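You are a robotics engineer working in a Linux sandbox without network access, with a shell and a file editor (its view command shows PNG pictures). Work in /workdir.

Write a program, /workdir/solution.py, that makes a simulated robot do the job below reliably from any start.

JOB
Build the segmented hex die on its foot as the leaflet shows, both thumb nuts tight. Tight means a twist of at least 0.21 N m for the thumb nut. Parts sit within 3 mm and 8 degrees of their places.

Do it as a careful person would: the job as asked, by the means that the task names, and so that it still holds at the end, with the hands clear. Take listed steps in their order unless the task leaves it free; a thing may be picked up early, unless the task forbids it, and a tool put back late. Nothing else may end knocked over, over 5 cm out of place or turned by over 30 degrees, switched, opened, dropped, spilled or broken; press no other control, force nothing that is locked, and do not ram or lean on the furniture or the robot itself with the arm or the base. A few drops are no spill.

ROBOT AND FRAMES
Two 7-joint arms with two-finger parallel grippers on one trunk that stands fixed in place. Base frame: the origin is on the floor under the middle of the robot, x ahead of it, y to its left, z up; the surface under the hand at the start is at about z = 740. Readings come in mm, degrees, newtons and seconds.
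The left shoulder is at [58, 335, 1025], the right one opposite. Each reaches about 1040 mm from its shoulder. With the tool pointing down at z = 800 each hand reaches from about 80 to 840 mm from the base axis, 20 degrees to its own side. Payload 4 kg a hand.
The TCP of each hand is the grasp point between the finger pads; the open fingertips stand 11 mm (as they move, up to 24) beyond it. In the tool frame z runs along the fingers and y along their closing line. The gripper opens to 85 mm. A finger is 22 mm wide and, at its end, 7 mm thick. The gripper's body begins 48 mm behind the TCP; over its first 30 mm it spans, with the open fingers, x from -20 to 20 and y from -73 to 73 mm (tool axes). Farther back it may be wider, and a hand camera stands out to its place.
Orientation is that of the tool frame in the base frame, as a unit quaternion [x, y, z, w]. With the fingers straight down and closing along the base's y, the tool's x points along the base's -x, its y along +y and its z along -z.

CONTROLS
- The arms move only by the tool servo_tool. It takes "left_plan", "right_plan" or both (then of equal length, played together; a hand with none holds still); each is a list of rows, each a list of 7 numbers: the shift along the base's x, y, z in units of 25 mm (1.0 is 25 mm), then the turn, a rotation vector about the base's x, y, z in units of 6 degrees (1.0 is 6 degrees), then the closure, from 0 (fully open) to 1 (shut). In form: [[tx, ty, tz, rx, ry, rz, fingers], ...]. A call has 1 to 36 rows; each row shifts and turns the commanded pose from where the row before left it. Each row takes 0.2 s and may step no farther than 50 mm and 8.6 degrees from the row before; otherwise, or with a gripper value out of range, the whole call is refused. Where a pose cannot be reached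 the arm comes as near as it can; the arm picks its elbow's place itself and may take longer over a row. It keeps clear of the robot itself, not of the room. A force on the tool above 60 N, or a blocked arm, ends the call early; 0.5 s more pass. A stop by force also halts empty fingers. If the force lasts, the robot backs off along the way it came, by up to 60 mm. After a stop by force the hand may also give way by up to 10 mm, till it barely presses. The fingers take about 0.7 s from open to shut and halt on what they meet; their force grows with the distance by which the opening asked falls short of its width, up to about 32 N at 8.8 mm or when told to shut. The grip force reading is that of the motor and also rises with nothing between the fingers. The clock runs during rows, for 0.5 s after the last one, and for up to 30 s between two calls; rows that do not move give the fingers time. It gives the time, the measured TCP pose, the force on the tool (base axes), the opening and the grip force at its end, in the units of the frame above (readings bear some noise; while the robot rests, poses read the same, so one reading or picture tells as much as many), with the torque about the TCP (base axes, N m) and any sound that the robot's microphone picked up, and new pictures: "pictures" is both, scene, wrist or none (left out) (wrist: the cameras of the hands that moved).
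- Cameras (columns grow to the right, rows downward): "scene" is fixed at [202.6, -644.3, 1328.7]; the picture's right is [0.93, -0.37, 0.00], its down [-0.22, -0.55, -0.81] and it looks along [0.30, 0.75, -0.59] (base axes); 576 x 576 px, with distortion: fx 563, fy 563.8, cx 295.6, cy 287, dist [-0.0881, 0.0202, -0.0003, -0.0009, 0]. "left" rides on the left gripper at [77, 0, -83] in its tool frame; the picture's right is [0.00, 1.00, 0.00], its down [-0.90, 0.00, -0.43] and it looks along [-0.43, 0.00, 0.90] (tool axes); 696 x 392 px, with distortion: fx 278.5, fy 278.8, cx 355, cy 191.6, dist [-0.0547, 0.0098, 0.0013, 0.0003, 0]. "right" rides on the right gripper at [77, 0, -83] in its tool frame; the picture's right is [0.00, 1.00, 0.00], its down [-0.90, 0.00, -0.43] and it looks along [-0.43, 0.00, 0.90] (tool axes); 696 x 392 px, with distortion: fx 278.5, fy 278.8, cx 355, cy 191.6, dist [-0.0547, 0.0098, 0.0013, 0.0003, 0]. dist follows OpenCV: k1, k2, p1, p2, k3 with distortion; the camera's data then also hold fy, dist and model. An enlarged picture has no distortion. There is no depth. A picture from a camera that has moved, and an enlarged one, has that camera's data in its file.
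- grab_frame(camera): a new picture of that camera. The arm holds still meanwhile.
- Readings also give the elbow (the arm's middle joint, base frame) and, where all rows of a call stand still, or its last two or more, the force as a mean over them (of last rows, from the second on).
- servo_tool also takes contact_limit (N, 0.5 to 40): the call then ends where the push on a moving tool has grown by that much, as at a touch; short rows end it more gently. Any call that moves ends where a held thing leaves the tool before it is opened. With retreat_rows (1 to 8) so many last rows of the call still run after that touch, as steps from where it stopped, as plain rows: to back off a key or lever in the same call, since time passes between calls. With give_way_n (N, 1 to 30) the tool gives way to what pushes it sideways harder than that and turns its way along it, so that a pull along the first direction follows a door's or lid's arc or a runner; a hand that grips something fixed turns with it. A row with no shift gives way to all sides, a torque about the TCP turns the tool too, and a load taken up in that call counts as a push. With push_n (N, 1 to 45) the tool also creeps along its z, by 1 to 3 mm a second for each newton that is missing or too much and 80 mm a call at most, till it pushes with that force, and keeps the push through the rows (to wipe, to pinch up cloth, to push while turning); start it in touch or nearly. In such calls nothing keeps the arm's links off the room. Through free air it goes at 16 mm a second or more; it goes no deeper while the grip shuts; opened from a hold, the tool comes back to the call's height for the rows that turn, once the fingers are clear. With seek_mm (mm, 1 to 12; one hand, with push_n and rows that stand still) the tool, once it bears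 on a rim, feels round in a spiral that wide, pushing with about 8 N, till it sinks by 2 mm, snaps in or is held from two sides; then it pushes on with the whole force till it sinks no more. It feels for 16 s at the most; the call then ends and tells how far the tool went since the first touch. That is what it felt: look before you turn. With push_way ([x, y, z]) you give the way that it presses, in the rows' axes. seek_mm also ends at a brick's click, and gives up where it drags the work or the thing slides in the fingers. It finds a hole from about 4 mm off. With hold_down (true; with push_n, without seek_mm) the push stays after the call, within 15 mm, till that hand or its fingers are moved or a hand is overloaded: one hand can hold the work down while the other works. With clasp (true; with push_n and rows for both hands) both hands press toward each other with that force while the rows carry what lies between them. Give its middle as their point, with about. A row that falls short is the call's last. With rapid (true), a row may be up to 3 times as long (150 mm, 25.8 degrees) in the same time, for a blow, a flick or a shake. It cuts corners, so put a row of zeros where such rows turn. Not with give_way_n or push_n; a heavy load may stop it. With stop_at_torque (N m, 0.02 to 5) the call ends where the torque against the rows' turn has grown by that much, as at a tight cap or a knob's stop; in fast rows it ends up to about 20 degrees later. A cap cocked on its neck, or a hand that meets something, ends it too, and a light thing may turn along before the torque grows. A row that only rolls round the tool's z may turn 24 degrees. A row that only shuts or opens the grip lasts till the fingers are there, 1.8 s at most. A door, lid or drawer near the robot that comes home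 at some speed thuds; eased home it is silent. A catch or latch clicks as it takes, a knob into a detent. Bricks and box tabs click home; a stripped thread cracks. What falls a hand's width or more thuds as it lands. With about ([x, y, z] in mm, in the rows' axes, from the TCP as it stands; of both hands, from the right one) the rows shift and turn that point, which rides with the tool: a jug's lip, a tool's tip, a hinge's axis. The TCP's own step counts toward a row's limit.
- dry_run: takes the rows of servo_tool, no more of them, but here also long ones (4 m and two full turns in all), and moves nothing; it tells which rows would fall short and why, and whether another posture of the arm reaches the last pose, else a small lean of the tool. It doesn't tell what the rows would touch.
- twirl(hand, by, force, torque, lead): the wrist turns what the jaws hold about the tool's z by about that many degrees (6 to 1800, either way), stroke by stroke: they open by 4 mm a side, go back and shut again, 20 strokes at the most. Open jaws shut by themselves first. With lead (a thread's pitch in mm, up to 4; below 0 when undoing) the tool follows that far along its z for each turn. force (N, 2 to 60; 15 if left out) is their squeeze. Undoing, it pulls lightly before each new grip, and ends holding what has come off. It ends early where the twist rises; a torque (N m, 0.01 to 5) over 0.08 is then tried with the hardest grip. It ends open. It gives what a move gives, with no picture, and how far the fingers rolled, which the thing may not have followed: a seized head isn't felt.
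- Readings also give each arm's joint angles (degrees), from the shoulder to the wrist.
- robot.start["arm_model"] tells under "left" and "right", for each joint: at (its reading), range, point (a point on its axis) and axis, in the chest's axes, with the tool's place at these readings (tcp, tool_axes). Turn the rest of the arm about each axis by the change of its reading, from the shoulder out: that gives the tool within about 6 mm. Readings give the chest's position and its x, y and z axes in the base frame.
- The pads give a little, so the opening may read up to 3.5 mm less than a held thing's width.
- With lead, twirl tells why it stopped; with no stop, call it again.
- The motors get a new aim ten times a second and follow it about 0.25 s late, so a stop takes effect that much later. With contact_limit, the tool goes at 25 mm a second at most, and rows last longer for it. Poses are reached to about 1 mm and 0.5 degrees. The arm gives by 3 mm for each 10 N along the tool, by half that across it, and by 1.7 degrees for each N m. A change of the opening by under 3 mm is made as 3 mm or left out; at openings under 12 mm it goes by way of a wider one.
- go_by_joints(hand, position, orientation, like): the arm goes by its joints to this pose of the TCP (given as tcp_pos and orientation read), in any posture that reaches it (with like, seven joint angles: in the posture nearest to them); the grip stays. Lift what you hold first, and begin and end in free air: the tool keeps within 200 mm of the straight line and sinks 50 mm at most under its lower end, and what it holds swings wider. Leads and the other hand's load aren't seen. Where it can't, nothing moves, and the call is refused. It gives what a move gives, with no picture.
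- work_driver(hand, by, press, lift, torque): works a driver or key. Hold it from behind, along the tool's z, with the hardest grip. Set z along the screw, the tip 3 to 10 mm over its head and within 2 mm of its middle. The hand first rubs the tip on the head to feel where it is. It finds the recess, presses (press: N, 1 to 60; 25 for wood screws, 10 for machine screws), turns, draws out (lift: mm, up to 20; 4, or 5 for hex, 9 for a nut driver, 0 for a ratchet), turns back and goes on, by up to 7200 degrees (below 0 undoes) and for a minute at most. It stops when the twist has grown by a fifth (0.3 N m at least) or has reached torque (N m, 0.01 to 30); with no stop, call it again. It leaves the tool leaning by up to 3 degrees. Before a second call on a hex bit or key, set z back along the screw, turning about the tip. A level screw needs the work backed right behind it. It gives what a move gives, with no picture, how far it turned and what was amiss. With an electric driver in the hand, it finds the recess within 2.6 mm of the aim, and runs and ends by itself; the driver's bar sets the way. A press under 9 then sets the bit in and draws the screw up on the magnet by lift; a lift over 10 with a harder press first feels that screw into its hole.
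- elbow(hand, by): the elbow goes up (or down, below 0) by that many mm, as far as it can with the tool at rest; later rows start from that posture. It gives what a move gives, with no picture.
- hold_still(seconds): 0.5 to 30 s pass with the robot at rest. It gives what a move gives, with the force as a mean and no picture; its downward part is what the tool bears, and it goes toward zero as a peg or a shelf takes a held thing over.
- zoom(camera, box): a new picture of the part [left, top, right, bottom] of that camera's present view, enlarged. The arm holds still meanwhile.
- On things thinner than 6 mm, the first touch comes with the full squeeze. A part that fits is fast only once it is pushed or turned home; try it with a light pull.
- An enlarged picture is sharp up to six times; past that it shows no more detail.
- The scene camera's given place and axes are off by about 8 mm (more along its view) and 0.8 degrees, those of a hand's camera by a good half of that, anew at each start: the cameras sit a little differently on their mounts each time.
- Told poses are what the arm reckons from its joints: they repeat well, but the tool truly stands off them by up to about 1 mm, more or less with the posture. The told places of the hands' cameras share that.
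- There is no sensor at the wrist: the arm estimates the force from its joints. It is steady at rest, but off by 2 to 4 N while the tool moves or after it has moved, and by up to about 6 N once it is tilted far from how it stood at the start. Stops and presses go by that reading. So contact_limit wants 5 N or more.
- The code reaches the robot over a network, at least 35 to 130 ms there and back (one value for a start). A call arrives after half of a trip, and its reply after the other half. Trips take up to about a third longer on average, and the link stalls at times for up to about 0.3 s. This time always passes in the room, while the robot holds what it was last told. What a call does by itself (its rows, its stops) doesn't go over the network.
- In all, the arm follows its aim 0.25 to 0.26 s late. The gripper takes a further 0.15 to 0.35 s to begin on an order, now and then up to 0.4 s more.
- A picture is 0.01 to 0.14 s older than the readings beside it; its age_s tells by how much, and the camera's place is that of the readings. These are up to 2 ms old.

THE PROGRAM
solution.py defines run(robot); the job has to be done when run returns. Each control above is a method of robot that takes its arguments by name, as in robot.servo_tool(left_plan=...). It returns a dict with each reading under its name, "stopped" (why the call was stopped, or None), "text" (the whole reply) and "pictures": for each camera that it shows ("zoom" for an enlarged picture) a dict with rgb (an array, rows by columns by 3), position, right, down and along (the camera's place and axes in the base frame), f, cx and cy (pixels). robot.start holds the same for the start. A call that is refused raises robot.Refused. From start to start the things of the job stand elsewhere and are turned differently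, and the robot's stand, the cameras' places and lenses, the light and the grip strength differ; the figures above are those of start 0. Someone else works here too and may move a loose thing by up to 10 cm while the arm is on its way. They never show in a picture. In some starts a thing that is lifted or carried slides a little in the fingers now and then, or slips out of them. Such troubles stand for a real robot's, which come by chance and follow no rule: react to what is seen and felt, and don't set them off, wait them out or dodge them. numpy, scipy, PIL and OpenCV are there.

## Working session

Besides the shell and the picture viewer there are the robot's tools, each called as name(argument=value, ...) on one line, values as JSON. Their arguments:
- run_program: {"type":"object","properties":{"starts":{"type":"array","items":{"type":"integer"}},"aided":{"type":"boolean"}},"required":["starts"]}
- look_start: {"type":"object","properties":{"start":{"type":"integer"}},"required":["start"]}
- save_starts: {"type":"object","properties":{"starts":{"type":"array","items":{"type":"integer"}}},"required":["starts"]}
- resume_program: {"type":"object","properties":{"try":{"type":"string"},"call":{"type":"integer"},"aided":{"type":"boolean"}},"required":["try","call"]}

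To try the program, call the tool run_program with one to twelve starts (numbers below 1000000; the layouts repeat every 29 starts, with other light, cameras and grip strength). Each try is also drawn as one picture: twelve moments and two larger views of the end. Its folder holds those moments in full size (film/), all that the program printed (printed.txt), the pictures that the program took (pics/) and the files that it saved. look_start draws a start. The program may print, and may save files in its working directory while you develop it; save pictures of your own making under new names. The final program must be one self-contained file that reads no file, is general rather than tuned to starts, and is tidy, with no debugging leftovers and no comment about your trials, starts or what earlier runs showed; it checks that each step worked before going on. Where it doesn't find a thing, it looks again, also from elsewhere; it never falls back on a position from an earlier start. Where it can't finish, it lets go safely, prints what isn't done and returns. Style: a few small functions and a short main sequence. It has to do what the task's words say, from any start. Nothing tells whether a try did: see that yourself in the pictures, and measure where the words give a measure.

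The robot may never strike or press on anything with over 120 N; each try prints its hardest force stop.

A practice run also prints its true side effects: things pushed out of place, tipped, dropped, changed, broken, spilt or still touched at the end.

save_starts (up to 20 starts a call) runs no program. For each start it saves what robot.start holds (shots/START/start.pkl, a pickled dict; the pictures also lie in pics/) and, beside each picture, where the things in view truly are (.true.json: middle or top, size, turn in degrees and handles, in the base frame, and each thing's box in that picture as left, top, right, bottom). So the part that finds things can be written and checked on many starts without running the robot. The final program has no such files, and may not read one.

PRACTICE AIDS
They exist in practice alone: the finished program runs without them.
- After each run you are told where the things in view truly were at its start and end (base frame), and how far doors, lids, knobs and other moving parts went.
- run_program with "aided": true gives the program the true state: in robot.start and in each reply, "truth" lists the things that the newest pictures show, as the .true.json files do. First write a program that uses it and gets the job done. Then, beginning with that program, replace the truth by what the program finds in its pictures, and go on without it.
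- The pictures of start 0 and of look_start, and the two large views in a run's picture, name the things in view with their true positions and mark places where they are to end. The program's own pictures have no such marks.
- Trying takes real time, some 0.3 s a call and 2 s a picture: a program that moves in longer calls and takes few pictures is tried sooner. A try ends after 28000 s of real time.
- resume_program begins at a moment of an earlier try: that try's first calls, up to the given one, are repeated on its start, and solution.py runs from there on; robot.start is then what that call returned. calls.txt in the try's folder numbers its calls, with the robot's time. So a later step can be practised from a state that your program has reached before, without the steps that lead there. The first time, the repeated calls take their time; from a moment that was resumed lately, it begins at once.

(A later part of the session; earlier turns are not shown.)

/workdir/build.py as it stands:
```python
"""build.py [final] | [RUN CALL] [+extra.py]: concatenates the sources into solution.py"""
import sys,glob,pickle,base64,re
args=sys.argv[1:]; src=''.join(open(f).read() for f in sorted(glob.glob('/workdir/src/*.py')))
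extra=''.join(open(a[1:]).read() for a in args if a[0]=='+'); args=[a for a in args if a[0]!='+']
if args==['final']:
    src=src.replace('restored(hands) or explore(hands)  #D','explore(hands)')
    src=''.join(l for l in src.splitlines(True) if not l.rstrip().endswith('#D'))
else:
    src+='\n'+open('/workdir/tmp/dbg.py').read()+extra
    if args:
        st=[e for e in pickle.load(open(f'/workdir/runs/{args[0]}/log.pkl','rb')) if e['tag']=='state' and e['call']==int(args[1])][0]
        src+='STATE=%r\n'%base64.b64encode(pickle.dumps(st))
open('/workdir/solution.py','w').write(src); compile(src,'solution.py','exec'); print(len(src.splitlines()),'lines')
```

run_program(starts=[49,50,51,52,53,54,55,56,57,102,103,104])

```text
start 49: the program ran to its end; ended at 1296 s after 598 calls; force stops 0; side effects: none; picture: runs/035_start49/film.png
truly, at the start (base frame, mm): carbide segment middle [291.0, -86.0, 747.0], turned -94.0 degrees; carbide segment middle [514.0, -364.0, 770.0], turned -135.0 degrees; carbide segment middle [564.0, -350.0, 770.0], turned -146.0 degrees; carbide segment middle [458.0, -419.0, 770.0], turned 116.0 degrees; carbide segment middle [537.0, -86.0, 770.0], turned -126.0 degrees; carbide segment middle [316.0, -132.0, 758.0], turned 145.0 degrees; stress ring middle [332.0, 158.0, 760.0], turned 103.0 degrees; hexagon setting bar middle [359.0, -60.0, 782.0], turned 87.0 degrees; face washer middle [442.0, 154.0, 755.0], turned 32.0 degrees; clamp plate middle [543.0, 60.0, 764.0], turned -90.0 degrees; thumb nut middle [414.0, -13.0, 760.0], turned 28.0 degrees; thumb nut middle [336.0, -1.0, 760.0], turned 15.0 degrees; die foot middle [455.0, -140.0, 794.0], turned -90.0 degrees; hex die board middle [455.0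, -140.0, 750.0], turned -90.0 degrees; hex die leaflet middle [727.0, -106.0, 873.0], turned -91.0 degrees
truly, at the end (base frame, mm): carbide segment middle [440.0, -148.0, 786.0], turned -151.0 degrees; carbide segment middle [455.0, -157.0, 786.0], turned -90.0 degrees; carbide segment middle [440.0, -131.0, 786.0], turned 150.0 degrees; carbide segment middle [470.0, -132.0, 786.0], turned 29.0 degrees; carbide segment middle [470.0, -149.0, 786.0], turned -31.0 degrees; carbide segment middle [455.0, -123.0, 786.0], turned 91.0 degrees; stress ring middle [455.0, -140.0, 789.0], turned 61.0 degrees; hexagon setting bar middle [455.0, -140.0, 806.0], turned 90.0 degrees; face washer middle [455.0, -140.0, 808.0], turned 7.0 degrees; clamp plate middle [455.0, -140.0, 818.0], turned -90.0 degrees; thumb nut middle [455.0, -90.0, 830.0], turned 6.0 degrees; thumb nut middle [455.0, -190.0, 830.0], turned 3.0 degrees; cloth middle [576.0, -820.0, 761.0], its own corners [[486.0, -905.0, 750.0], [486.0, -799.0, 747.0], [654.0, -814.0, 741.0], [589.0, -923.0, 746.0]], 23% lying open
The die is built and both thumb nuts are tight.

start 50: the program ran to its end; ended at 1623 s after 721 calls; force stops 0; side effects: none; picture: runs/035_start50/film.png
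truly, at the start (base frame, mm): carbide segment middle [655.0, -145.0, 748.0], turned -90.0 degrees; carbide segment middle [407.0, -61.0, 770.0], turned 131.0 degrees; carbide segment middle [527.0, -372.0, 770.0], turned -108.0 degrees; carbide segment middle [505.0, -38.0, 770.0], turned 105.0 degrees; carbide segment middle [412.0, -201.0, 770.0], turned 111.0 degrees; carbide segment middle [540.0, -417.0, 770.0], turned -164.0 degrees; stress ring middle [410.0, 51.0, 765.0], turned 135.0 degrees; hexagon setting bar middle [400.0, -462.0, 750.0], turned 15.0 degrees; face washer middle [500.0, 16.0, 756.0], turned -171.0 degrees; clamp plate middle [593.0, 60.0, 764.0], turned -90.0 degrees; thumb nut middle [438.0, 148.0, 760.0], turned 118.0 degrees; thumb nut middle [580.0, -194.0, 760.0], turned 30.0 degrees; die foot middle [505.0, -140.0, 794.0], turned -90.0 degrees; hex die board middle [505.0, -140.0, 750.0], turned -90.0 degrees; hex die leaflet middle [776.0, -22.0, 873.0], turned -91.0 degrees
truly, at the end (base frame, mm): carbide segment middle [490.0, -148.0, 786.0], turned -151.0 degrees; carbide segment middle [520.0, -149.0, 786.0], turned -30.0 degrees; carbide segment middle [520.0, -131.0, 786.0], turned 29.0 degrees; carbide segment middle [490.0, -131.0, 786.0], turned 150.0 degrees; carbide segment middle [506.0, -123.0, 786.0], turned 89.0 degrees; stress ring middle [505.0, -140.0, 789.0], turned 102.0 degrees; hexagon setting bar middle [506.0, -140.0, 806.0], turned -91.0 degrees; face washer middle [506.0, -140.0, 808.0], turned 173.0 degrees; clamp plate middle [505.0, -140.0, 818.0], turned -91.0 degrees; thumb nut middle [505.0, -190.0, 830.0], turned 75.0 degrees; thumb nut middle [506.0, -90.0, 830.0], turned 12.0 degrees
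Trying again: the segment has turned in the fingers.
Trying again: the segment has left the fingers.
Trying again: the fingers shut to 13 mm on the segment.
Trying again: the hex bar has left the fingers.
The die is built and both thumb nuts are tight.

start 51: the program ran to its end; ended at 1277 s after 612 calls; force stops 0; side effects: none; picture: runs/035_start51/film.png
truly, at the start (base frame, mm): carbide segment middle [583.0, -66.0, 770.0], turned -49.0 degrees; carbide segment middle [498.0, -134.0, 770.0], turned -20.0 degrees; carbide segment middle [549.0, -117.0, 770.0], turned 156.0 degrees; carbide segment middle [470.0, -264.0, 748.0], turned 159.0 degrees; carbide segment middle [528.0, -204.0, 770.0], turned -129.0 degrees; carbide segment middle [567.0, 19.0, 770.0], turned 178.0 degrees; stress ring middle [334.0, 69.0, 765.0], turned -123.0 degrees; hexagon setting bar middle [359.0, -19.0, 782.0], turned 175.0 degrees; face washer middle [376.0, 204.0, 756.0], turned -102.0 degrees; clamp plate middle [543.0, 260.0, 764.0], turned -90.0 degrees; thumb nut middle [477.0, 162.0, 760.0], turned 76.0 degrees; thumb nut middle [548.0, 71.0, 760.0], turned -88.0 degrees; die foot middle [455.0, 60.0, 794.0], turned -90.0 degrees; hex die board middle [455.0, 60.0, 750.0], turned -90.0 degrees; hex die leaflet middle [747.0, 66.0, 873.0], turned -86.0 degrees
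truly, at the end (base frame, mm): carbide segment middle [440.0, 69.0, 786.0], turned 148.0 degrees; carbide segment middle [470.0, 68.0, 786.0], turned 29.0 degrees; carbide segment middle [455.0, 43.0, 786.0], turned -91.0 degrees; carbide segment middle [439.0, 52.0, 786.0], turned -151.0 degrees; carbide segment middle [455.0, 77.0, 786.0], turned 90.0 degrees; carbide segment middle [470.0, 51.0, 786.0], turned -30.0 degrees; stress ring middle [455.0, 60.0, 789.0], turned -105.0 degrees; hexagon setting bar middle [455.0, 60.0, 806.0], turned -151.0 degrees; face washer middle [455.0, 60.0, 808.0], turned -102.0 degrees; clamp plate middle [455.0, 60.0, 818.0], turned -91.0 degrees; thumb nut middle [455.0, 110.0, 830.0], turned 51.0 degrees; thumb nut middle [454.0, 10.0, 830.0], turned -135.0 degrees; cloth middle [576.0, -620.0, 761.0], its own corners [[486.0, -705.0, 750.0], [486.0, -599.0, 747.0], [654.0, -615.0, 741.0], [588.0, -723.0, 746.0]], 23% lying open
Trying again: the segment has left the fingers.
The die is built and both thumb nuts are tight.

start 52: the program ran to its end; ended at 1628 s after 796 calls; force stops 0; side effects: none; picture: runs/035_start52/film.png
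truly, at the start (base frame, mm): carbide segment middle [300.0, -53.0, 747.0], turned -43.0 degrees; carbide segment middle [450.0, -275.0, 770.0], turned 80.0 degrees; carbide segment middle [327.0, -245.0, 770.0], turned 175.0 degrees; carbide segment middle [354.0, 72.0, 770.0], turned 22.0 degrees; carbide segment middle [405.0, -148.0, 770.0], turned 171.0 degrees; carbide segment middle [509.0, -276.0, 770.0], turned -18.0 degrees; stress ring middle [551.0, 61.0, 765.0], turned 47.0 degrees; hexagon setting bar middle [387.0, -37.0, 782.0], turned -7.0 degrees; face washer middle [352.0, 276.0, 756.0], turned 64.0 degrees; clamp plate middle [543.0, 210.0, 764.0], turned -90.0 degrees; thumb nut middle [537.0, -51.0, 760.0], turned -169.0 degrees; thumb nut middle [443.0, 263.0, 760.0], turned -15.0 degrees; die foot middle [455.0, 10.0, 794.0], turned -90.0 degrees; hex die board middle [455.0, 10.0, 750.0], turned -90.0 degrees; hex die leaflet middle [713.0, 116.0, 873.0], turned -91.0 degrees
truly, at the end (base frame, mm): carbide segment middle [455.0, 28.0, 786.0], turned 91.0 degrees; carbide segment middle [455.0, -7.0, 786.0], turned -90.0 degrees; carbide segment middle [470.0, 2.0, 786.0], turned -30.0 degrees; carbide segment middle [470.0, 19.0, 786.0], turned 29.0 degrees; carbide segment middle [440.0, 20.0, 786.0], turned 150.0 degrees; carbide segment middle [440.0, 2.0, 786.0], turned -149.0 degrees; stress ring middle [455.0, 10.0, 789.0], turned 35.0 degrees; hexagon setting bar middle [455.0, 10.0, 806.0], turned 29.0 degrees; face washer middle [455.0, 10.0, 808.0], turned 48.0 degrees; clamp plate middle [454.0, 11.0, 818.0], turned -90.0 degrees; thumb nut middle [455.0, 60.0, 830.0], turned 165.0 degrees; thumb nut middle [455.0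, -40.0, 830.0], turned -151.0 degrees; cloth middle [576.0, -670.0, 761.0], its own corners [[486.0, -755.0, 750.0], [486.0, -649.0, 747.0], [654.0, -664.0, 741.0], [588.0, -773.0, 746.0]], 23% lying open
Trying again: the segment has left the fingers.
Trying again: the stress ring has left the fingers.
Trying again: the hex bar has left the fingers.
Trying again: the thumb nut has left the fingers.
Trying again: the thumb nut has left the fingers.
Trying again: the thumb nut has left the fingers.
The die is built and both thumb nuts are tight.

start 53: the program ran to its end; ended at 1112 s after 541 calls; force stops 0; side effects: none; picture: runs/035_start53/film.png
truly, at the start (base frame, mm): carbide segment middle [475.0, -63.0, 770.0], turned 35.0 degrees; carbide segment middle [381.0, -47.0, 770.0], turned -121.0 degrees; carbide segment middle [346.0, 118.0, 770.0], turned 165.0 degrees; carbide segment middle [543.0, -137.0, 770.0], turned -17.0 degrees; carbide segment middle [540.0, -188.0, 770.0], turned 138.0 degrees; carbide segment middle [327.0, -76.0, 770.0], turned 70.0 degrees; stress ring middle [443.0, 270.0, 765.0], turned 146.0 degrees; hexagon setting bar middle [499.0, 151.0, 782.0], turned -83.0 degrees; face washer middle [334.0, 288.0, 756.0], turned -112.0 degrees; clamp plate middle [543.0, 260.0, 764.0], turned -90.0 degrees; thumb nut middle [574.0, 39.0, 760.0], turned 52.0 degrees; thumb nut middle [356.0, 21.0, 760.0], turned 73.0 degrees; die foot middle [455.0, 60.0, 794.0], turned -90.0 degrees; hex die board middle [455.0, 60.0, 750.0], turned -90.0 degrees; hex die leaflet middle [749.0, 89.0, 873.0], turned -90.0 degrees
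truly, at the end (base frame, mm): carbide segment middle [455.0, 78.0, 786.0], turned 89.0 degrees; carbide segment middle [440.0, 69.0, 786.0], turned 150.0 degrees; carbide segment middle [440.0, 52.0, 786.0], turned -149.0 degrees; carbide segment middle [470.0, 70.0, 786.0], turned 30.0 degrees; carbide segment middle [455.0, 43.0, 786.0], turned -90.0 degrees; carbide segment middle [470.0, 52.0, 786.0], turned -30.0 degrees; stress ring middle [455.0, 60.0, 789.0], turned 126.0 degrees; hexagon setting bar middle [454.0, 61.0, 806.0], turned -90.0 degrees; face washer middle [455.0, 60.0, 808.0], turned -128.0 degrees; clamp plate middle [455.0, 60.0, 818.0], turned -90.0 degrees; thumb nut middle [454.0, 11.0, 830.0], turned 2.0 degrees; thumb nut middle [455.0, 111.0, 830.0], turned 56.0 degrees; cloth middle [576.0, -620.0, 761.0], its own corners [[486.0, -705.0, 750.0], [486.0, -599.0, 747.0], [654.0, -614.0, 741.0], [588.0, -723.0, 746.0]], 23% lying open
The die is built and both thumb nuts are tight.

start 54: the program ran to its end; ended at 1280 s after 608 calls; force stops 0; side effects: none; picture: runs/035_start54/film.png
truly, at the start (base frame, mm): carbide segment middle [362.0, -309.0, 770.0], turned -169.0 degrees; carbide segment middle [310.0, -107.0, 770.0], turned -151.0 degrees; carbide segment middle [414.0, -326.0, 770.0], turned 133.0 degrees; carbide segment middle [498.0, 15.0, 770.0], turned 56.0 degrees; carbide segment middle [244.0, -196.0, 748.0], turned 90.0 degrees; carbide segment middle [436.0, -147.0, 770.0], turned 12.0 degrees; stress ring middle [265.0, 114.0, 762.0], turned 97.0 degrees; hexagon setting bar middle [566.0, -220.0, 750.0], turned -78.0 degrees; face washer middle [326.0, 223.0, 756.0],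 turned 12.0 degrees; clamp plate middle [493.0, 160.0, 764.0], turned -90.0 degrees; thumb nut middle [329.0, -6.0, 760.0], turned 45.0 degrees; thumb nut middle [417.0, 114.0, 760.0], turned -42.0 degrees; die foot middle [405.0, -40.0, 794.0], turned -90.0 degrees; hex die leaflet middle [714.0, -69.0, 873.0], turned -96.0 degrees; hex die board middle [405.0, -40.0, 750.0], turned -90.0 degrees
truly, at the end (base frame, mm): carbide segment middle [420.0, -48.0, 786.0], turned -31.0 degrees; carbide segment middle [420.0, -31.0, 786.0], turned 30.0 degrees; carbide segment middle [406.0, -57.0, 786.0], turned -90.0 degrees; stress ring middle [405.0, -40.0, 789.0], turned 38.0 degrees; hexagon setting bar middle [406.0, -40.0, 806.0], turned -151.0 degrees; face washer middle [406.0, -40.0, 808.0], turned -4.0 degrees; clamp plate middle [406.0, -40.0, 818.0], turned -91.0 degrees; thumb nut middle [406.0, 10.0, 830.0], turned 27.0 degrees; thumb nut middle [405.0, -90.0, 830.0], turned -94.0 degrees; cloth middle [526.0, -720.0, 761.0], its own corners [[436.0, -805.0, 750.0], [436.0, -699.0, 747.0], [604.0, -714.0, 741.0], [538.0, -823.0, 746.0]], 23% lying open
The die is built and both thumb nuts are tight.

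start 55: the program ran to its end; ended at 1540 s after 681 calls; force stops 0; side effects: none; picture: runs/035_start55/film.png
truly, at the start (base frame, mm): carbide segment middle [381.0, -175.0, 770.0], turned -135.0 degrees; carbide segment middle [327.0, -108.0, 770.0], turned -115.0 degrees; carbide segment middle [391.0, -410.0, 747.0], turned 180.0 degrees; carbide segment middle [561.0, -190.0, 770.0], turned -170.0 degrees; carbide segment middle [545.0, -109.0, 770.0], turned 138.0 degrees; carbide segment middle [438.0, -202.0, 770.0], turned -50.0 degrees; stress ring middle [344.0, -37.0, 765.0], turned -54.0 degrees; hexagon setting bar middle [486.0, -276.0, 782.0], turned 63.0 degrees; face washer middle [474.0, 38.0, 756.0], turned -175.0 degrees; clamp plate middle [543.0, 110.0, 764.0], turned -90.0 degrees; thumb nut middle [429.0, 216.0, 754.0], turned 180.0 degrees; thumb nut middle [380.0, 140.0, 760.0], turned 21.0 degrees; die foot middle [455.0, -90.0, 794.0], turned -90.0 degrees; hex die leaflet middle [704.0, -12.0, 873.0], turned -91.0 degrees; hex die board middle [455.0, -90.0, 750.0], turned -90.0 degrees
truly, at the end (base frame, mm): carbide segment middle [471.0, -81.0, 786.0], turned 29.0 degrees; carbide segment middle [456.0, -107.0, 786.0], turned -90.0 degrees; carbide segment middle [471.0, -98.0, 786.0], turned -30.0 degrees; carbide segment middle [456.0, -72.0, 786.0], turned 88.0 degrees; carbide segment middle [440.0, -80.0, 786.0], turned 149.0 degrees; stress ring middle [455.0, -90.0, 789.0], turned -83.0 degrees; hexagon setting bar middle [456.0, -90.0, 806.0], turned 89.0 degrees; face washer middle [455.0, -89.0, 808.0], turned 168.0 degrees; clamp plate middle [456.0, -89.0, 818.0], turned -90.0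 degrees; thumb nut middle [455.0, -140.0, 830.0], turned -158.0 degrees; thumb nut middle [455.0, -40.0, 830.0], turned -17.0 degrees; cloth middle [576.0, -770.0, 761.0], its own corners [[486.0, -855.0, 750.0], [486.0, -749.0, 747.0], [654.0, -764.0, 741.0], [588.0, -873.0, 746.0]], 23% lying open
Trying again: the segment is no longer where it was.
The die is built and both thumb nuts are tight.

start 56: the program ran to its end; ended at 1614 s after 747 calls; force stops 0; side effects: none; picture: runs/035_start56/film.png
truly, at the start (base frame, mm): carbide segment middle [285.0, 142.0, 770.0], turned 84.0 degrees; carbide segment middle [463.0, -270.0, 770.0], turned 43.0 degrees; carbide segment middle [283.0, -99.0, 770.0], turned 17.0 degrees; carbide segment middle [399.0, -276.0, 770.0], turned 24.0 degrees; carbide segment middle [246.0, -215.0, 748.0], turned -90.0 degrees; carbide segment middle [523.0, -159.0, 770.0], turned 5.0 degrees; stress ring middle [268.0, 37.0, 763.0], turned -38.0 degrees; hexagon setting bar middle [372.0, 65.0, 782.0], turned 129.0 degrees; face washer middle [331.0, 256.0, 754.0], turned 117.0 degrees; clamp plate middle [493.0, 160.0, 764.0], turned -90.0 degrees; thumb nut middle [419.0, 273.0, 754.0], turned 1.0 degrees; thumb nut middle [280.0, -50.0, 760.0], turned 94.0 degrees; hex die leaflet middle [706.0, 43.0, 873.0], turned -94.0 degrees; die foot middle [405.0, -40.0, 794.0], turned -90.0 degrees; hex die board middle [405.0, -40.0, 750.0], turned -90.0 degrees
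truly, at the end (base frame, mm): carbide segment middle [420.0, -31.0, 786.0], turned 30.0 degrees; carbide segment middle [390.0, -48.0, 786.0], turned -148.0 degrees; carbide segment middle [420.0, -48.0, 786.0], turned -31.0 degrees; stress ring middle [405.0, -39.0, 789.0], turned -113.0 degrees; hexagon setting bar middle [405.0, -39.0, 806.0], turned 150.0 degrees; face washer middle [405.0, -39.0, 808.0], turned 24.0 degrees; clamp plate middle [405.0, -40.0, 818.0], turned -91.0 degrees; thumb nut middle [405.0, -89.0, 830.0], turned 176.0 degrees; thumb nut middle [405.0, 11.0, 830.0], turned 101.0 degrees; cloth middle [526.0, -720.0, 761.0], its own corners [[436.0, -805.0, 750.0], [436.0, -699.0, 747.0], [604.0, -714.0, 741.0], [538.0, -823.0, 746.0]], 23% lying open
Trying again: the segment has left the fingers.
Trying again: the segment has left the fingers.
Trying again: the segment has left the fingers.
Trying again: the thumb nut has left the fingers.
The die is built and both thumb nuts are tight.

start 57: the program ran to its end; ended at 1407 s after 639 calls; force stops 0; side effects: none; picture: runs/035_start57/film.png
truly, at the start (base frame, mm): carbide segment middle [763.0, -32.0, 747.0], turned -83.0 degrees; carbide segment middle [544.0, -241.0, 770.0], turned -30.0 degrees; carbide segment middle [675.0, -350.0, 770.0], turned 66.0 degrees; carbide segment middle [539.0, 94.0, 770.0], turned 107.0 degrees; carbide segment middle [618.0, -414.0, 747.0], turned -165.0 degrees; carbide segment middle [502.0, -416.0, 747.0], turned -169.0 degrees; stress ring middle [466.0, -148.0, 762.0], turned 84.0 degrees; hexagon setting bar middle [495.0, -70.0, 782.0], turned -89.0 degrees; face washer middle [585.0, 26.0, 756.0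], turned -158.0 degrees; clamp plate middle [693.0, 110.0, 764.0], turned -90.0 degrees; thumb nut middle [723.0, -199.0, 760.0], turned -148.0 degrees; thumb nut middle [601.0, 94.0, 760.0], turned -105.0 degrees; die foot middle [605.0, -90.0, 794.0], turned -90.0 degrees; hex die board middle [605.0, -90.0, 750.0], turned -90.0 degrees
truly, at the end (base frame, mm): carbide segment middle [620.0, -98.0, 786.0], turned -31.0 degrees; carbide segment middle [605.0, -107.0, 786.0], turned -91.0 degrees; carbide segment middle [590.0, -81.0, 786.0], turned 150.0 degrees; carbide segment middle [620.0, -81.0, 786.0], turned 29.0 degrees; carbide segment middle [605.0, -73.0, 786.0], turned 90.0 degrees; stress ring middle [605.0, -90.0, 789.0], turned 24.0 degrees; hexagon setting bar middle [605.0, -90.0, 806.0], turned -91.0 degrees; face washer middle [605.0, -90.0, 808.0], turned -166.0 degrees; clamp plate middle [605.0, -89.0, 818.0], turned -91.0 degrees; thumb nut middle [604.0, -140.0, 830.0], turned -163.0 degrees; thumb nut middle [605.0, -40.0, 830.0], turned -141.0 degrees
Trying again: the fingers shut to 0 mm on the segment.
The die is built and both thumb nuts are tight.

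start 102: the program ran to its end; ended at 1660 s after 762 calls; force stops 0; side effects: none; picture: runs/035_start102/film.png
truly, at the start (base frame, mm): carbide segment middle [470.0, -419.0, 770.0], turned -90.0 degrees; carbide segment middle [312.0, -401.0, 770.0], turned -1.0 degrees; carbide segment middle [420.0, -453.0, 747.0], turned 178.0 degrees; carbide segment middle [295.0, -179.0, 770.0], turned 138.0 degrees; carbide segment middle [420.0, -252.0, 770.0], turned 172.0 degrees; carbide segment middle [246.0, -239.0, 747.0], turned 99.0 degrees; stress ring middle [299.0, 7.0, 765.0], turned 10.0 degrees; hexagon setting bar middle [567.0, -292.0, 750.0], turned -104.0 degrees; face washer middle [280.0, -89.0, 756.0], turned -9.0 degrees; clamp plate middle [493.0, 60.0, 764.0], turned -90.0 degrees; thumb nut middle [497.0, -212.0, 760.0], turned 88.0 degrees; thumb nut middle [412.0, -1.0, 760.0], turned -15.0 degrees; die foot middle [405.0, -140.0, 794.0], turned -90.0 degrees; hex die board middle [405.0, -140.0, 750.0], turned -90.0 degrees; hex die leaflet middle [716.0, -109.0, 873.0], turned -87.0 degrees
truly, at the end (base frame, mm): carbide segment middle [405.0, -157.0, 786.0], turned -90.0 degrees; carbide segment middle [390.0, -148.0, 786.0], turned -150.0 degrees; carbide segment middle [420.0, -131.0, 786.0], turned 29.0 degrees; carbide segment middle [405.0, -122.0, 786.0], turned 90.0 degrees; carbide segment middle [420.0, -148.0, 786.0], turned -31.0 degrees; stress ring middle [405.0, -140.0, 789.0], turned -23.0 degrees; hexagon setting bar middle [405.0, -140.0, 806.0], turned 149.0 degrees; face washer middle [405.0, -140.0, 808.0], turned -27.0 degrees; clamp plate middle [405.0, -140.0, 818.0], turned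 -91.0 degrees; thumb nut middle [405.0, -190.0, 830.0], turned 63.0 degrees; thumb nut middle [405.0, -90.0, 830.0], turned -50.0 degrees; cloth middle [526.0, -820.0, 761.0], its own corners [[436.0, -905.0, 750.0], [436.0, -799.0, 747.0], [604.0, -814.0, 741.0], [539.0, -923.0, 746.0]], 23% lying open
Trying again: the segment has left the fingers.
Trying again: the segment is no longer where it was.
Trying again: the segment has left the fingers.
The die is built and both thumb nuts are tight.

start 103: the program ran to its end; ended at 3604 s after 1230 calls; force stops 0; side effects: hexdie segment4 is still touched; picture: runs/035_start103/film.png
truly, at the start (base frame, mm): carbide segment middle [425.0, -168.0, 770.0], turned 69.0 degrees; carbide segment middle [283.0, -231.0, 770.0], turned -146.0 degrees; carbide segment middle [506.0, -290.0, 770.0], turned 79.0 degrees; carbide segment middle [254.0, -74.0, 747.0], turned -90.0 degrees; carbide segment middle [473.0, -118.0, 770.0], turned 152.0 degrees; carbide segment middle [359.0, -307.0, 770.0], turned 47.0 degrees; stress ring middle [300.0, 6.0, 765.0], turned 1.0 degrees; hexagon setting bar middle [429.0, -323.0, 782.0], turned 70.0 degrees; face washer middle [283.0, 113.0, 756.0], turned 146.0 degrees; clamp plate middle [493.0, 160.0, 764.0], turned -90.0 degrees; thumb nut middle [525.0, -51.0, 760.0], turned -110.0 degrees; thumb nut middle [386.0, 62.0, 760.0], turned 28.0 degrees; hex die leaflet middle [674.0, -3.0, 873.0], turned -91.0 degrees; die foot middle [405.0, -40.0, 794.0], turned -90.0 degrees; hex die board middle [405.0, -40.0, 750.0], turned -90.0 degrees
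truly, at the end (base frame, mm): carbide segment middle [390.0, -32.0, 786.0], turned 150.0 degrees; carbide segment middle [420.0, -48.0, 786.0], turned -30.0 degrees; carbide segment middle [405.0, -57.0, 786.0], turned -90.0 degrees; carbide segment middle [-14.0, 42.0, 747.0], turned 32.0 degrees; carbide segment middle [420.0, -31.0, 786.0], turned 30.0 degrees; carbide segment middle [405.0, -23.0, 786.0], turned 90.0 degrees; stress ring middle [300.0, 6.0, 765.0], turned 1.0 degrees; hexagon setting bar middle [429.0, -323.0, 782.0], turned 70.0 degrees; face washer middle [283.0, 113.0, 756.0], turned 146.0 degrees; clamp plate middle [493.0, 160.0, 764.0], turned -90.0 degrees; thumb nut middle [525.0, -51.0, 760.0], turned -110.0 degrees; thumb nut middle [386.0, 62.0, 760.0], turned 28.0 degrees; cloth middle [526.0, -720.0, 761.0], its own corners [[436.0, -805.0, 750.0], [436.0, -699.0, 747.0], [604.0, -714.0, 741.0], [538.0, -823.0, 746.0]], 23% lying open
Trying again: the segment has left the fingers.
Trying again: the left hand finds no clear way.
Trying again: no segment is to be seen.
Trying again: no segment is to be seen.
Trying again: the right hand was stopped: out of reach.
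Trying again: no segment is to be seen.
Not done: segment, stress ring, hex bar, washer, clamp plate, thumb nut, thumb nut.

start 104: the program ran to its end; ended at 1286 s after 593 calls; force stops 0; side effects: none; picture: runs/035_start104/film.png
truly, at the start (base frame, mm): carbide segment middle [536.0, -368.0, 770.0], turned -81.0 degrees; carbide segment middle [602.0, -109.0, 770.0], turned -56.0 degrees; carbide segment middle [516.0, -310.0, 770.0], turned -83.0 degrees; carbide segment middle [536.0, 12.0, 770.0], turned 84.0 degrees; carbide segment middle [354.0, -327.0, 747.0], turned 142.0 degrees; carbide segment middle [597.0, -400.0, 770.0], turned 151.0 degrees; stress ring middle [514.0, 109.0, 765.0], turned -21.0 degrees; hexagon setting bar middle [587.0, -241.0, 782.0], turned 59.0 degrees; face washer middle [372.0, -92.0, 755.0], turned 35.0 degrees; clamp plate middle [593.0, 60.0, 764.0], turned -90.0 degrees; thumb nut middle [360.0, -25.0, 751.0], turned -132.0 degrees; thumb nut middle [395.0, -160.0, 760.0], turned -171.0 degrees; die foot middle [505.0, -140.0, 794.0], turned -90.0 degrees; hex die board middle [505.0, -140.0, 750.0], turned -90.0 degrees
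truly, at the end (base frame, mm): carbide segment middle [504.0, -122.0, 786.0], turned 91.0 degrees; carbide segment middle [520.0, -131.0, 786.0], turned 29.0 degrees; carbide segment middle [520.0, -148.0, 786.0], turned -31.0 degrees; carbide segment middle [490.0, -131.0, 786.0], turned 150.0 degrees; carbide segment middle [490.0, -148.0, 786.0], turned -151.0 degrees; carbide segment middle [505.0, -157.0, 786.0], turned -90.0 degrees; stress ring middle [505.0, -140.0, 789.0], turned -38.0 degrees; hexagon setting bar middle [504.0, -140.0, 806.0], turned 89.0 degrees; face washer middle [505.0, -140.0, 808.0], turned 109.0 degrees; clamp plate middle [505.0, -140.0, 818.0], turned -90.0 degrees; thumb nut middle [504.0, -189.0, 830.0], turned -49.0 degrees; thumb nut middle [505.0, -89.0, 830.0], turned 160.0 degrees
The die is built and both thumb nuts are tight.
```

View /workdir/runs/035_start103/film.png

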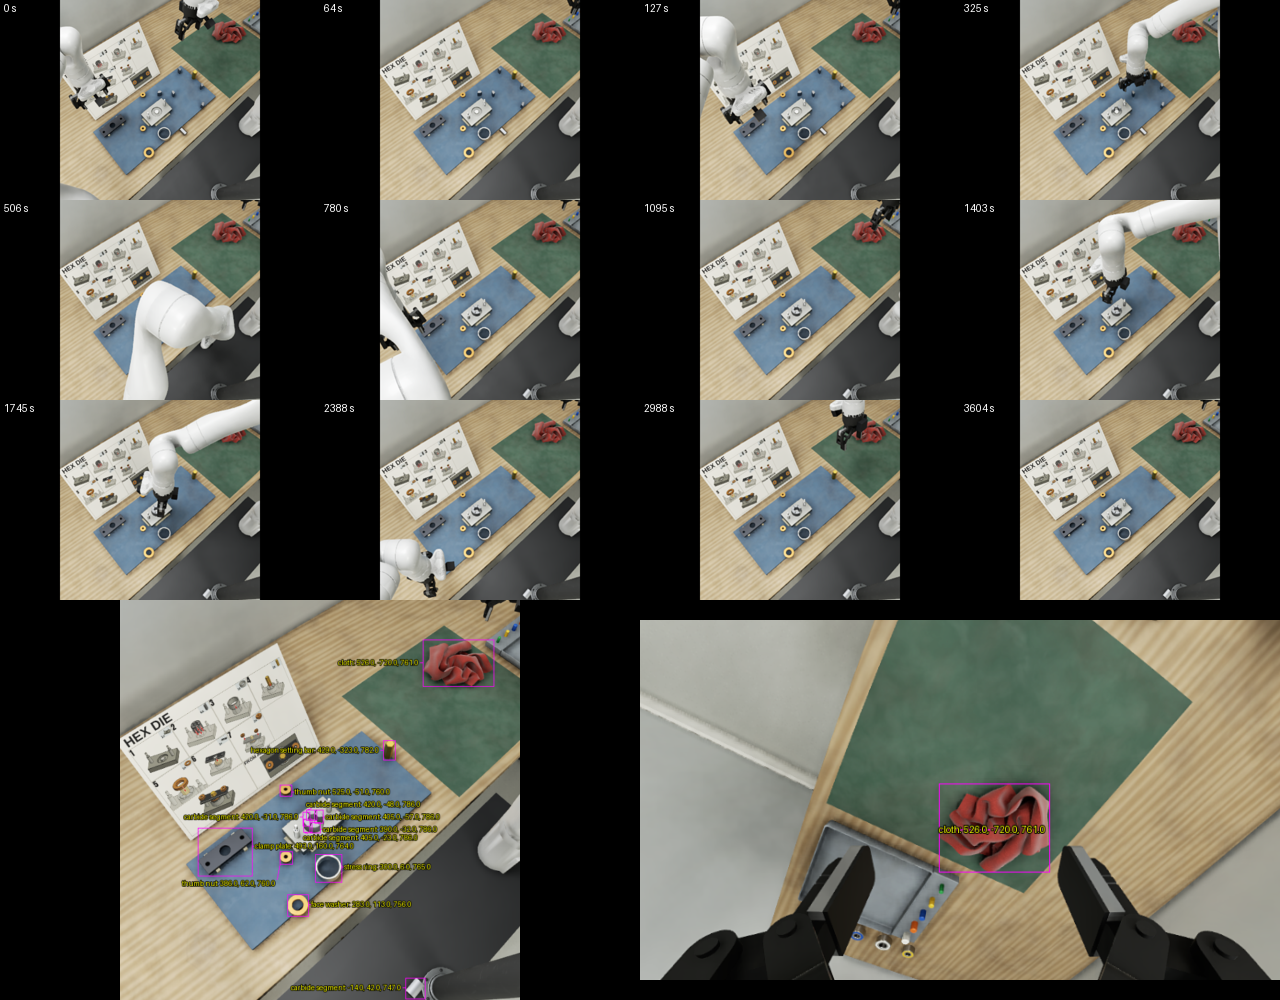

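```bash
cd /workdir
ls runs/035_start103; cat runs/035_start103/printed.txt; head -c 600 runs/035_start103/calls.txt; ls runs/035_start103/pics | wc -l
```

```text
calls.txt
film
film.png
pics
printed.txt
solution.py
Trying again: the segment has left the fingers.
Trying again: the left hand finds no clear way.
Trying again: no segment is to be seen.
Trying again: no segment is to be seen.
Trying again: the right hand was stopped: out of reach.
Trying again: no segment is to be seen.
Not done: segment, stress ring, hex bar, washer, clamp plate, thumb nut, thumb nut.
1 0.1 s zoom
2 7.6 s go_by_joints
3 9.9 s go_by_joints
4 12.4 s go_by_joints
5 12.5 s zoom
6 15.4 s go_by_joints
7 15.5 s zoom
8 25.9 s go_by_joints
9 26.1 s zoom
10 29.1 s go_by_joints
11 29.1 s zoom
12 34.2 s go_by_joints
13 34.3 s zoom
14 41.5 s go_by_joints
15 41.6 s zoom
16 49.1 s go_by_joints
17 49.2 s zoom
18 51.8 s servo_tool
19 53.0 s servo_tool
20 56.8 s servo_tool
21 58.4 s servo_tool
22 61.1 s go_by_joints
23 64.0 s go_by_joints
24 66.6 s go_by_joints
25 69.2 s go_by_joints
26 69.3 s zoom
27 72.1 s go_by_joints
28 72.2 s zoom
29 82.6 s go_by_joints
30 82.7 s zoom
31 85.5 s go_by_jo908
```

```bash
cd /workdir && awk '$2>440 && $2<800' runs/035_start103/calls.txt | tr '\n' ';' | cut -c1-6000; echo; ls runs/035_start103/film; ls runs/035_start103/pics | sed -n 1,10p; cat tmp/lib29.py; cat tmp/mk29.py; cat tmp/sheet.py
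```

```text
190 442.1 s go_by_joints;191 442.2 s zoom;192 446.9 s go_by_joints;193 448.5 s servo_tool;194 448.6 s zoom;195 449.4 s servo_tool;196 451.7 s servo_tool;197 452.9 s servo_tool;198 454.7 s servo_tool;199 454.8 s zoom;200 458.4 s servo_tool;201 458.4 s zoom;202 459.4 s servo_tool;203 461.6 s servo_tool;204 462.8 s servo_tool;205 464.3 s servo_tool;206 465.6 s servo_tool;207 466.4 s servo_tool;208 467.6 s servo_tool;209 469.2 s servo_tool;210 470.9 s go_by_joints;211 472.7 s servo_tool;212 472.8 s zoom;213 478.6 s go_by_joints;214 478.7 s zoom;215 481.2 s go_by_joints;216 481.2 s zoom;217 487.1 s go_by_joints;218 487.1 s zoom;219 491.8 s go_by_joints;220 494.4 s go_by_joints;221 497.2 s go_by_joints;222 499.9 s go_by_joints;223 502.5 s go_by_joints;224 503.7 s servo_tool;225 505.5 s servo_tool;226 505.6 s zoom;227 506.4 s servo_tool;228 508.6 s servo_tool;229 509.8 s servo_tool;230 511.0 s servo_tool;231 512.8 s servo_tool;232 512.9 s zoom;233 521.2 s servo_tool;234 522.8 s servo_tool;235 523.8 s servo_tool;236 525.6 s go_by_joints;237 527.7 s hold_still;238 529.5 s servo_tool;239 530.7 s servo_tool;240 531.8 s servo_tool;241 532.9 s servo_tool;242 534.0 s servo_tool;243 535.3 s servo_tool;244 536.8 s servo_tool;245 542.6 s go_by_joints;246 548.2 s go_by_joints;247 553.3 s go_by_joints;248 554.5 s servo_tool;249 555.5 s servo_tool;250 556.6 s servo_tool;251 558.1 s servo_tool;252 561.1 s go_by_joints;253 562.9 s servo_tool;254 563.0 s zoom;255 568.8 s go_by_joints;256 568.9 s zoom;257 587.9 s go_by_joints;258 587.9 s zoom;259 594.8 s go_by_joints;260 594.9 s zoom;261 596.7 s go_by_joints;262 596.8 s zoom;263 602.6 s go_by_joints;264 602.7 s zoom;265 621.5 s go_by_joints;266 621.5 s zoom;267 621.6 s zoom;268 624.5 s go_by_joints;269 627.2 s go_by_joints;270 627.3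 s zoom;271 627.4 s zoom;272 632.6 s go_by_joints;273 637.8 s go_by_joints;274 637.9 s zoom;275 638.0 s zoom;276 643.4 s go_by_joints;277 648.6 s go_by_joints;278 650.9 s go_by_joints;279 653.2 s go_by_joints;280 653.3 s zoom;281 653.4 s zoom;282 655.9 s go_by_joints;283 658.4 s go_by_joints;284 658.5 s zoom;285 658.6 s zoom;286 663.6 s go_by_joints;287 668.7 s go_by_joints;288 668.8 s zoom;289 668.9 s zoom;290 695.0 s go_by_joints;291 695.1 s zoom;292 700.9 s go_by_joints;293 701.0 s zoom;294 702.9 s go_by_joints;295 703.0 s zoom;296 707.8 s go_by_joints;297 707.9 s zoom;298 726.4 s go_by_joints;299 730.6 s go_by_joints;300 730.7 s zoom;301 730.8 s zoom;302 735.3 s go_by_joints;303 739.6 s go_by_joints;304 744.1 s go_by_joints;305 748.1 s go_by_joints;306 748.2 s zoom;307 748.3 s zoom;308 750.9 s go_by_joints;309 753.4 s go_by_joints;310 755.9 s go_by_joints;311 758.4 s go_by_joints;312 758.4 s zoom;313 758.5 s zoom;314 767.3 s go_by_joints;315 769.5 s go_by_joints;316 771.6 s go_by_joints;317 771.7 s zoom;318 771.8 s zoom;319 776.1 s go_by_joints;320 780.5 s go_by_joints;321 784.9 s go_by_joints;322 788.7 s go_by_joints;323 788.8 s zoom;324 788.9 s zoom;325 791.5 s go_by_joints;326 794.1 s go_by_joints;327 796.6 s go_by_joints;328 799.1 s go_by_joints;329 799.2 s zoom;330 799.3 s zoom;

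00_0s.png
01_64s.png
02_127s.png
03_325s.png
04_506s.png
05_780s.png
06_1095s.png
07_1403s.png
08_1745s.png
09_2388s.png
10_2988s.png
11_3604s.png
000_left.json
000_left.png
000_right.json
000_right.png
000_scene.json
000_scene.png
001_zoom.json
001_zoom.png
006_zoom.json
006_zoom.png
exec(open('/workdir/tmp/lib.py').read())
def view29(run,cal,n,side,gap=85):
    st=[e for e in load(cal) if e['tag']=='state'][-1]; mount,bias,_,_,off,W=st['hands'][side]
    j=json.load(open(f'/workdir/runs/{run}/pics/{n:03d}_zoom.json')); j['rgb']=cv2.imread(f'/workdir/runs/{run}/pics/{n:03d}_zoom.png')[...,::-1].copy()
    axes=np.array([j['right'],j['down'],j['along']]).T; R=Rotation.from_matrix(axes@CAMERA_AXES.T).as_matrix()
    told=bias+j['position']-R@NOMINAL_MOUNT[:3,3]
    return View(j,pose(told+np.c_[R,np.eye(3)]@np.linalg.solve(W,off),R),mount,gap)
"""mk29.py A|B|C: dev build that resumes run 029"""
import sys,pickle,base64,subprocess,numpy as np
k=sys.argv[1]; run,call={'A':('030_start20',588),'B':('030_start20',588),'C':('030_start26',205)}[k]
st=[e for e in pickle.load(open(f'runs/{run}/log.pkl','rb')) if e['tag']=='state' and e['call']==call][0]
st['loose']=[l for l in st['loose'] if l[0]!=(0 if k=='C' else 4)]
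x='STATE=%r\nKIND=%r\n'%(base64.b64encode(pickle.dumps(st)),k)+'''
_restored=restored
def restored(hands):
    b=_restored(hands)
    for h in hands: h.aim=h.pose; h.closure=1.0 if h.gap<60 else 0.0
    h=at_work(hands)
    if KIND=='A': h.load=Thing(P_PLATE,inverse(grip(P_PLATE,0,0,-2.8,0)))
    return b
_advance=advance; FIRST=[KIND in 'AB']
def advance(bench,hands,step):
    if FIRST[0]:
        FIRST[0]=False; h=at_work(hands); note('gap',h.gap); h.line(h.aim); raise Trouble('test')
    return _advance(bench,hands,step)
def ORDER(bench,hands,step):
    if KIND=='A' and step>=10 or KIND=='C' and step>=7: raise Done
    return step
'''
open('tmp/x29.py','w').write(x); subprocess.run(['python','build.py','+tmp/x29.py'])
import sys,cv2,numpy as np
d,out,cols,w=sys.argv[1],sys.argv[2],int(sys.argv[3]),int(sys.argv[4]); ns=sys.argv[5:]
ims=[]
for n in ns:
    im=cv2.imread('%s/pics/%03d_zoom.png'%(d,int(n))); im=cv2.resize(im,(w,w*392//696),interpolation=cv2.INTER_AREA)
    cv2.putText(im,n,(4,18),0,0.6,(0,0,255),2); ims.append(im)
while len(ims)%cols: ims.append(ims[0]*0)
cv2.imwrite(out,np.vstack([np.hstack(ims[i:i+cols]) for i in range(0,len(ims),cols)]))
```

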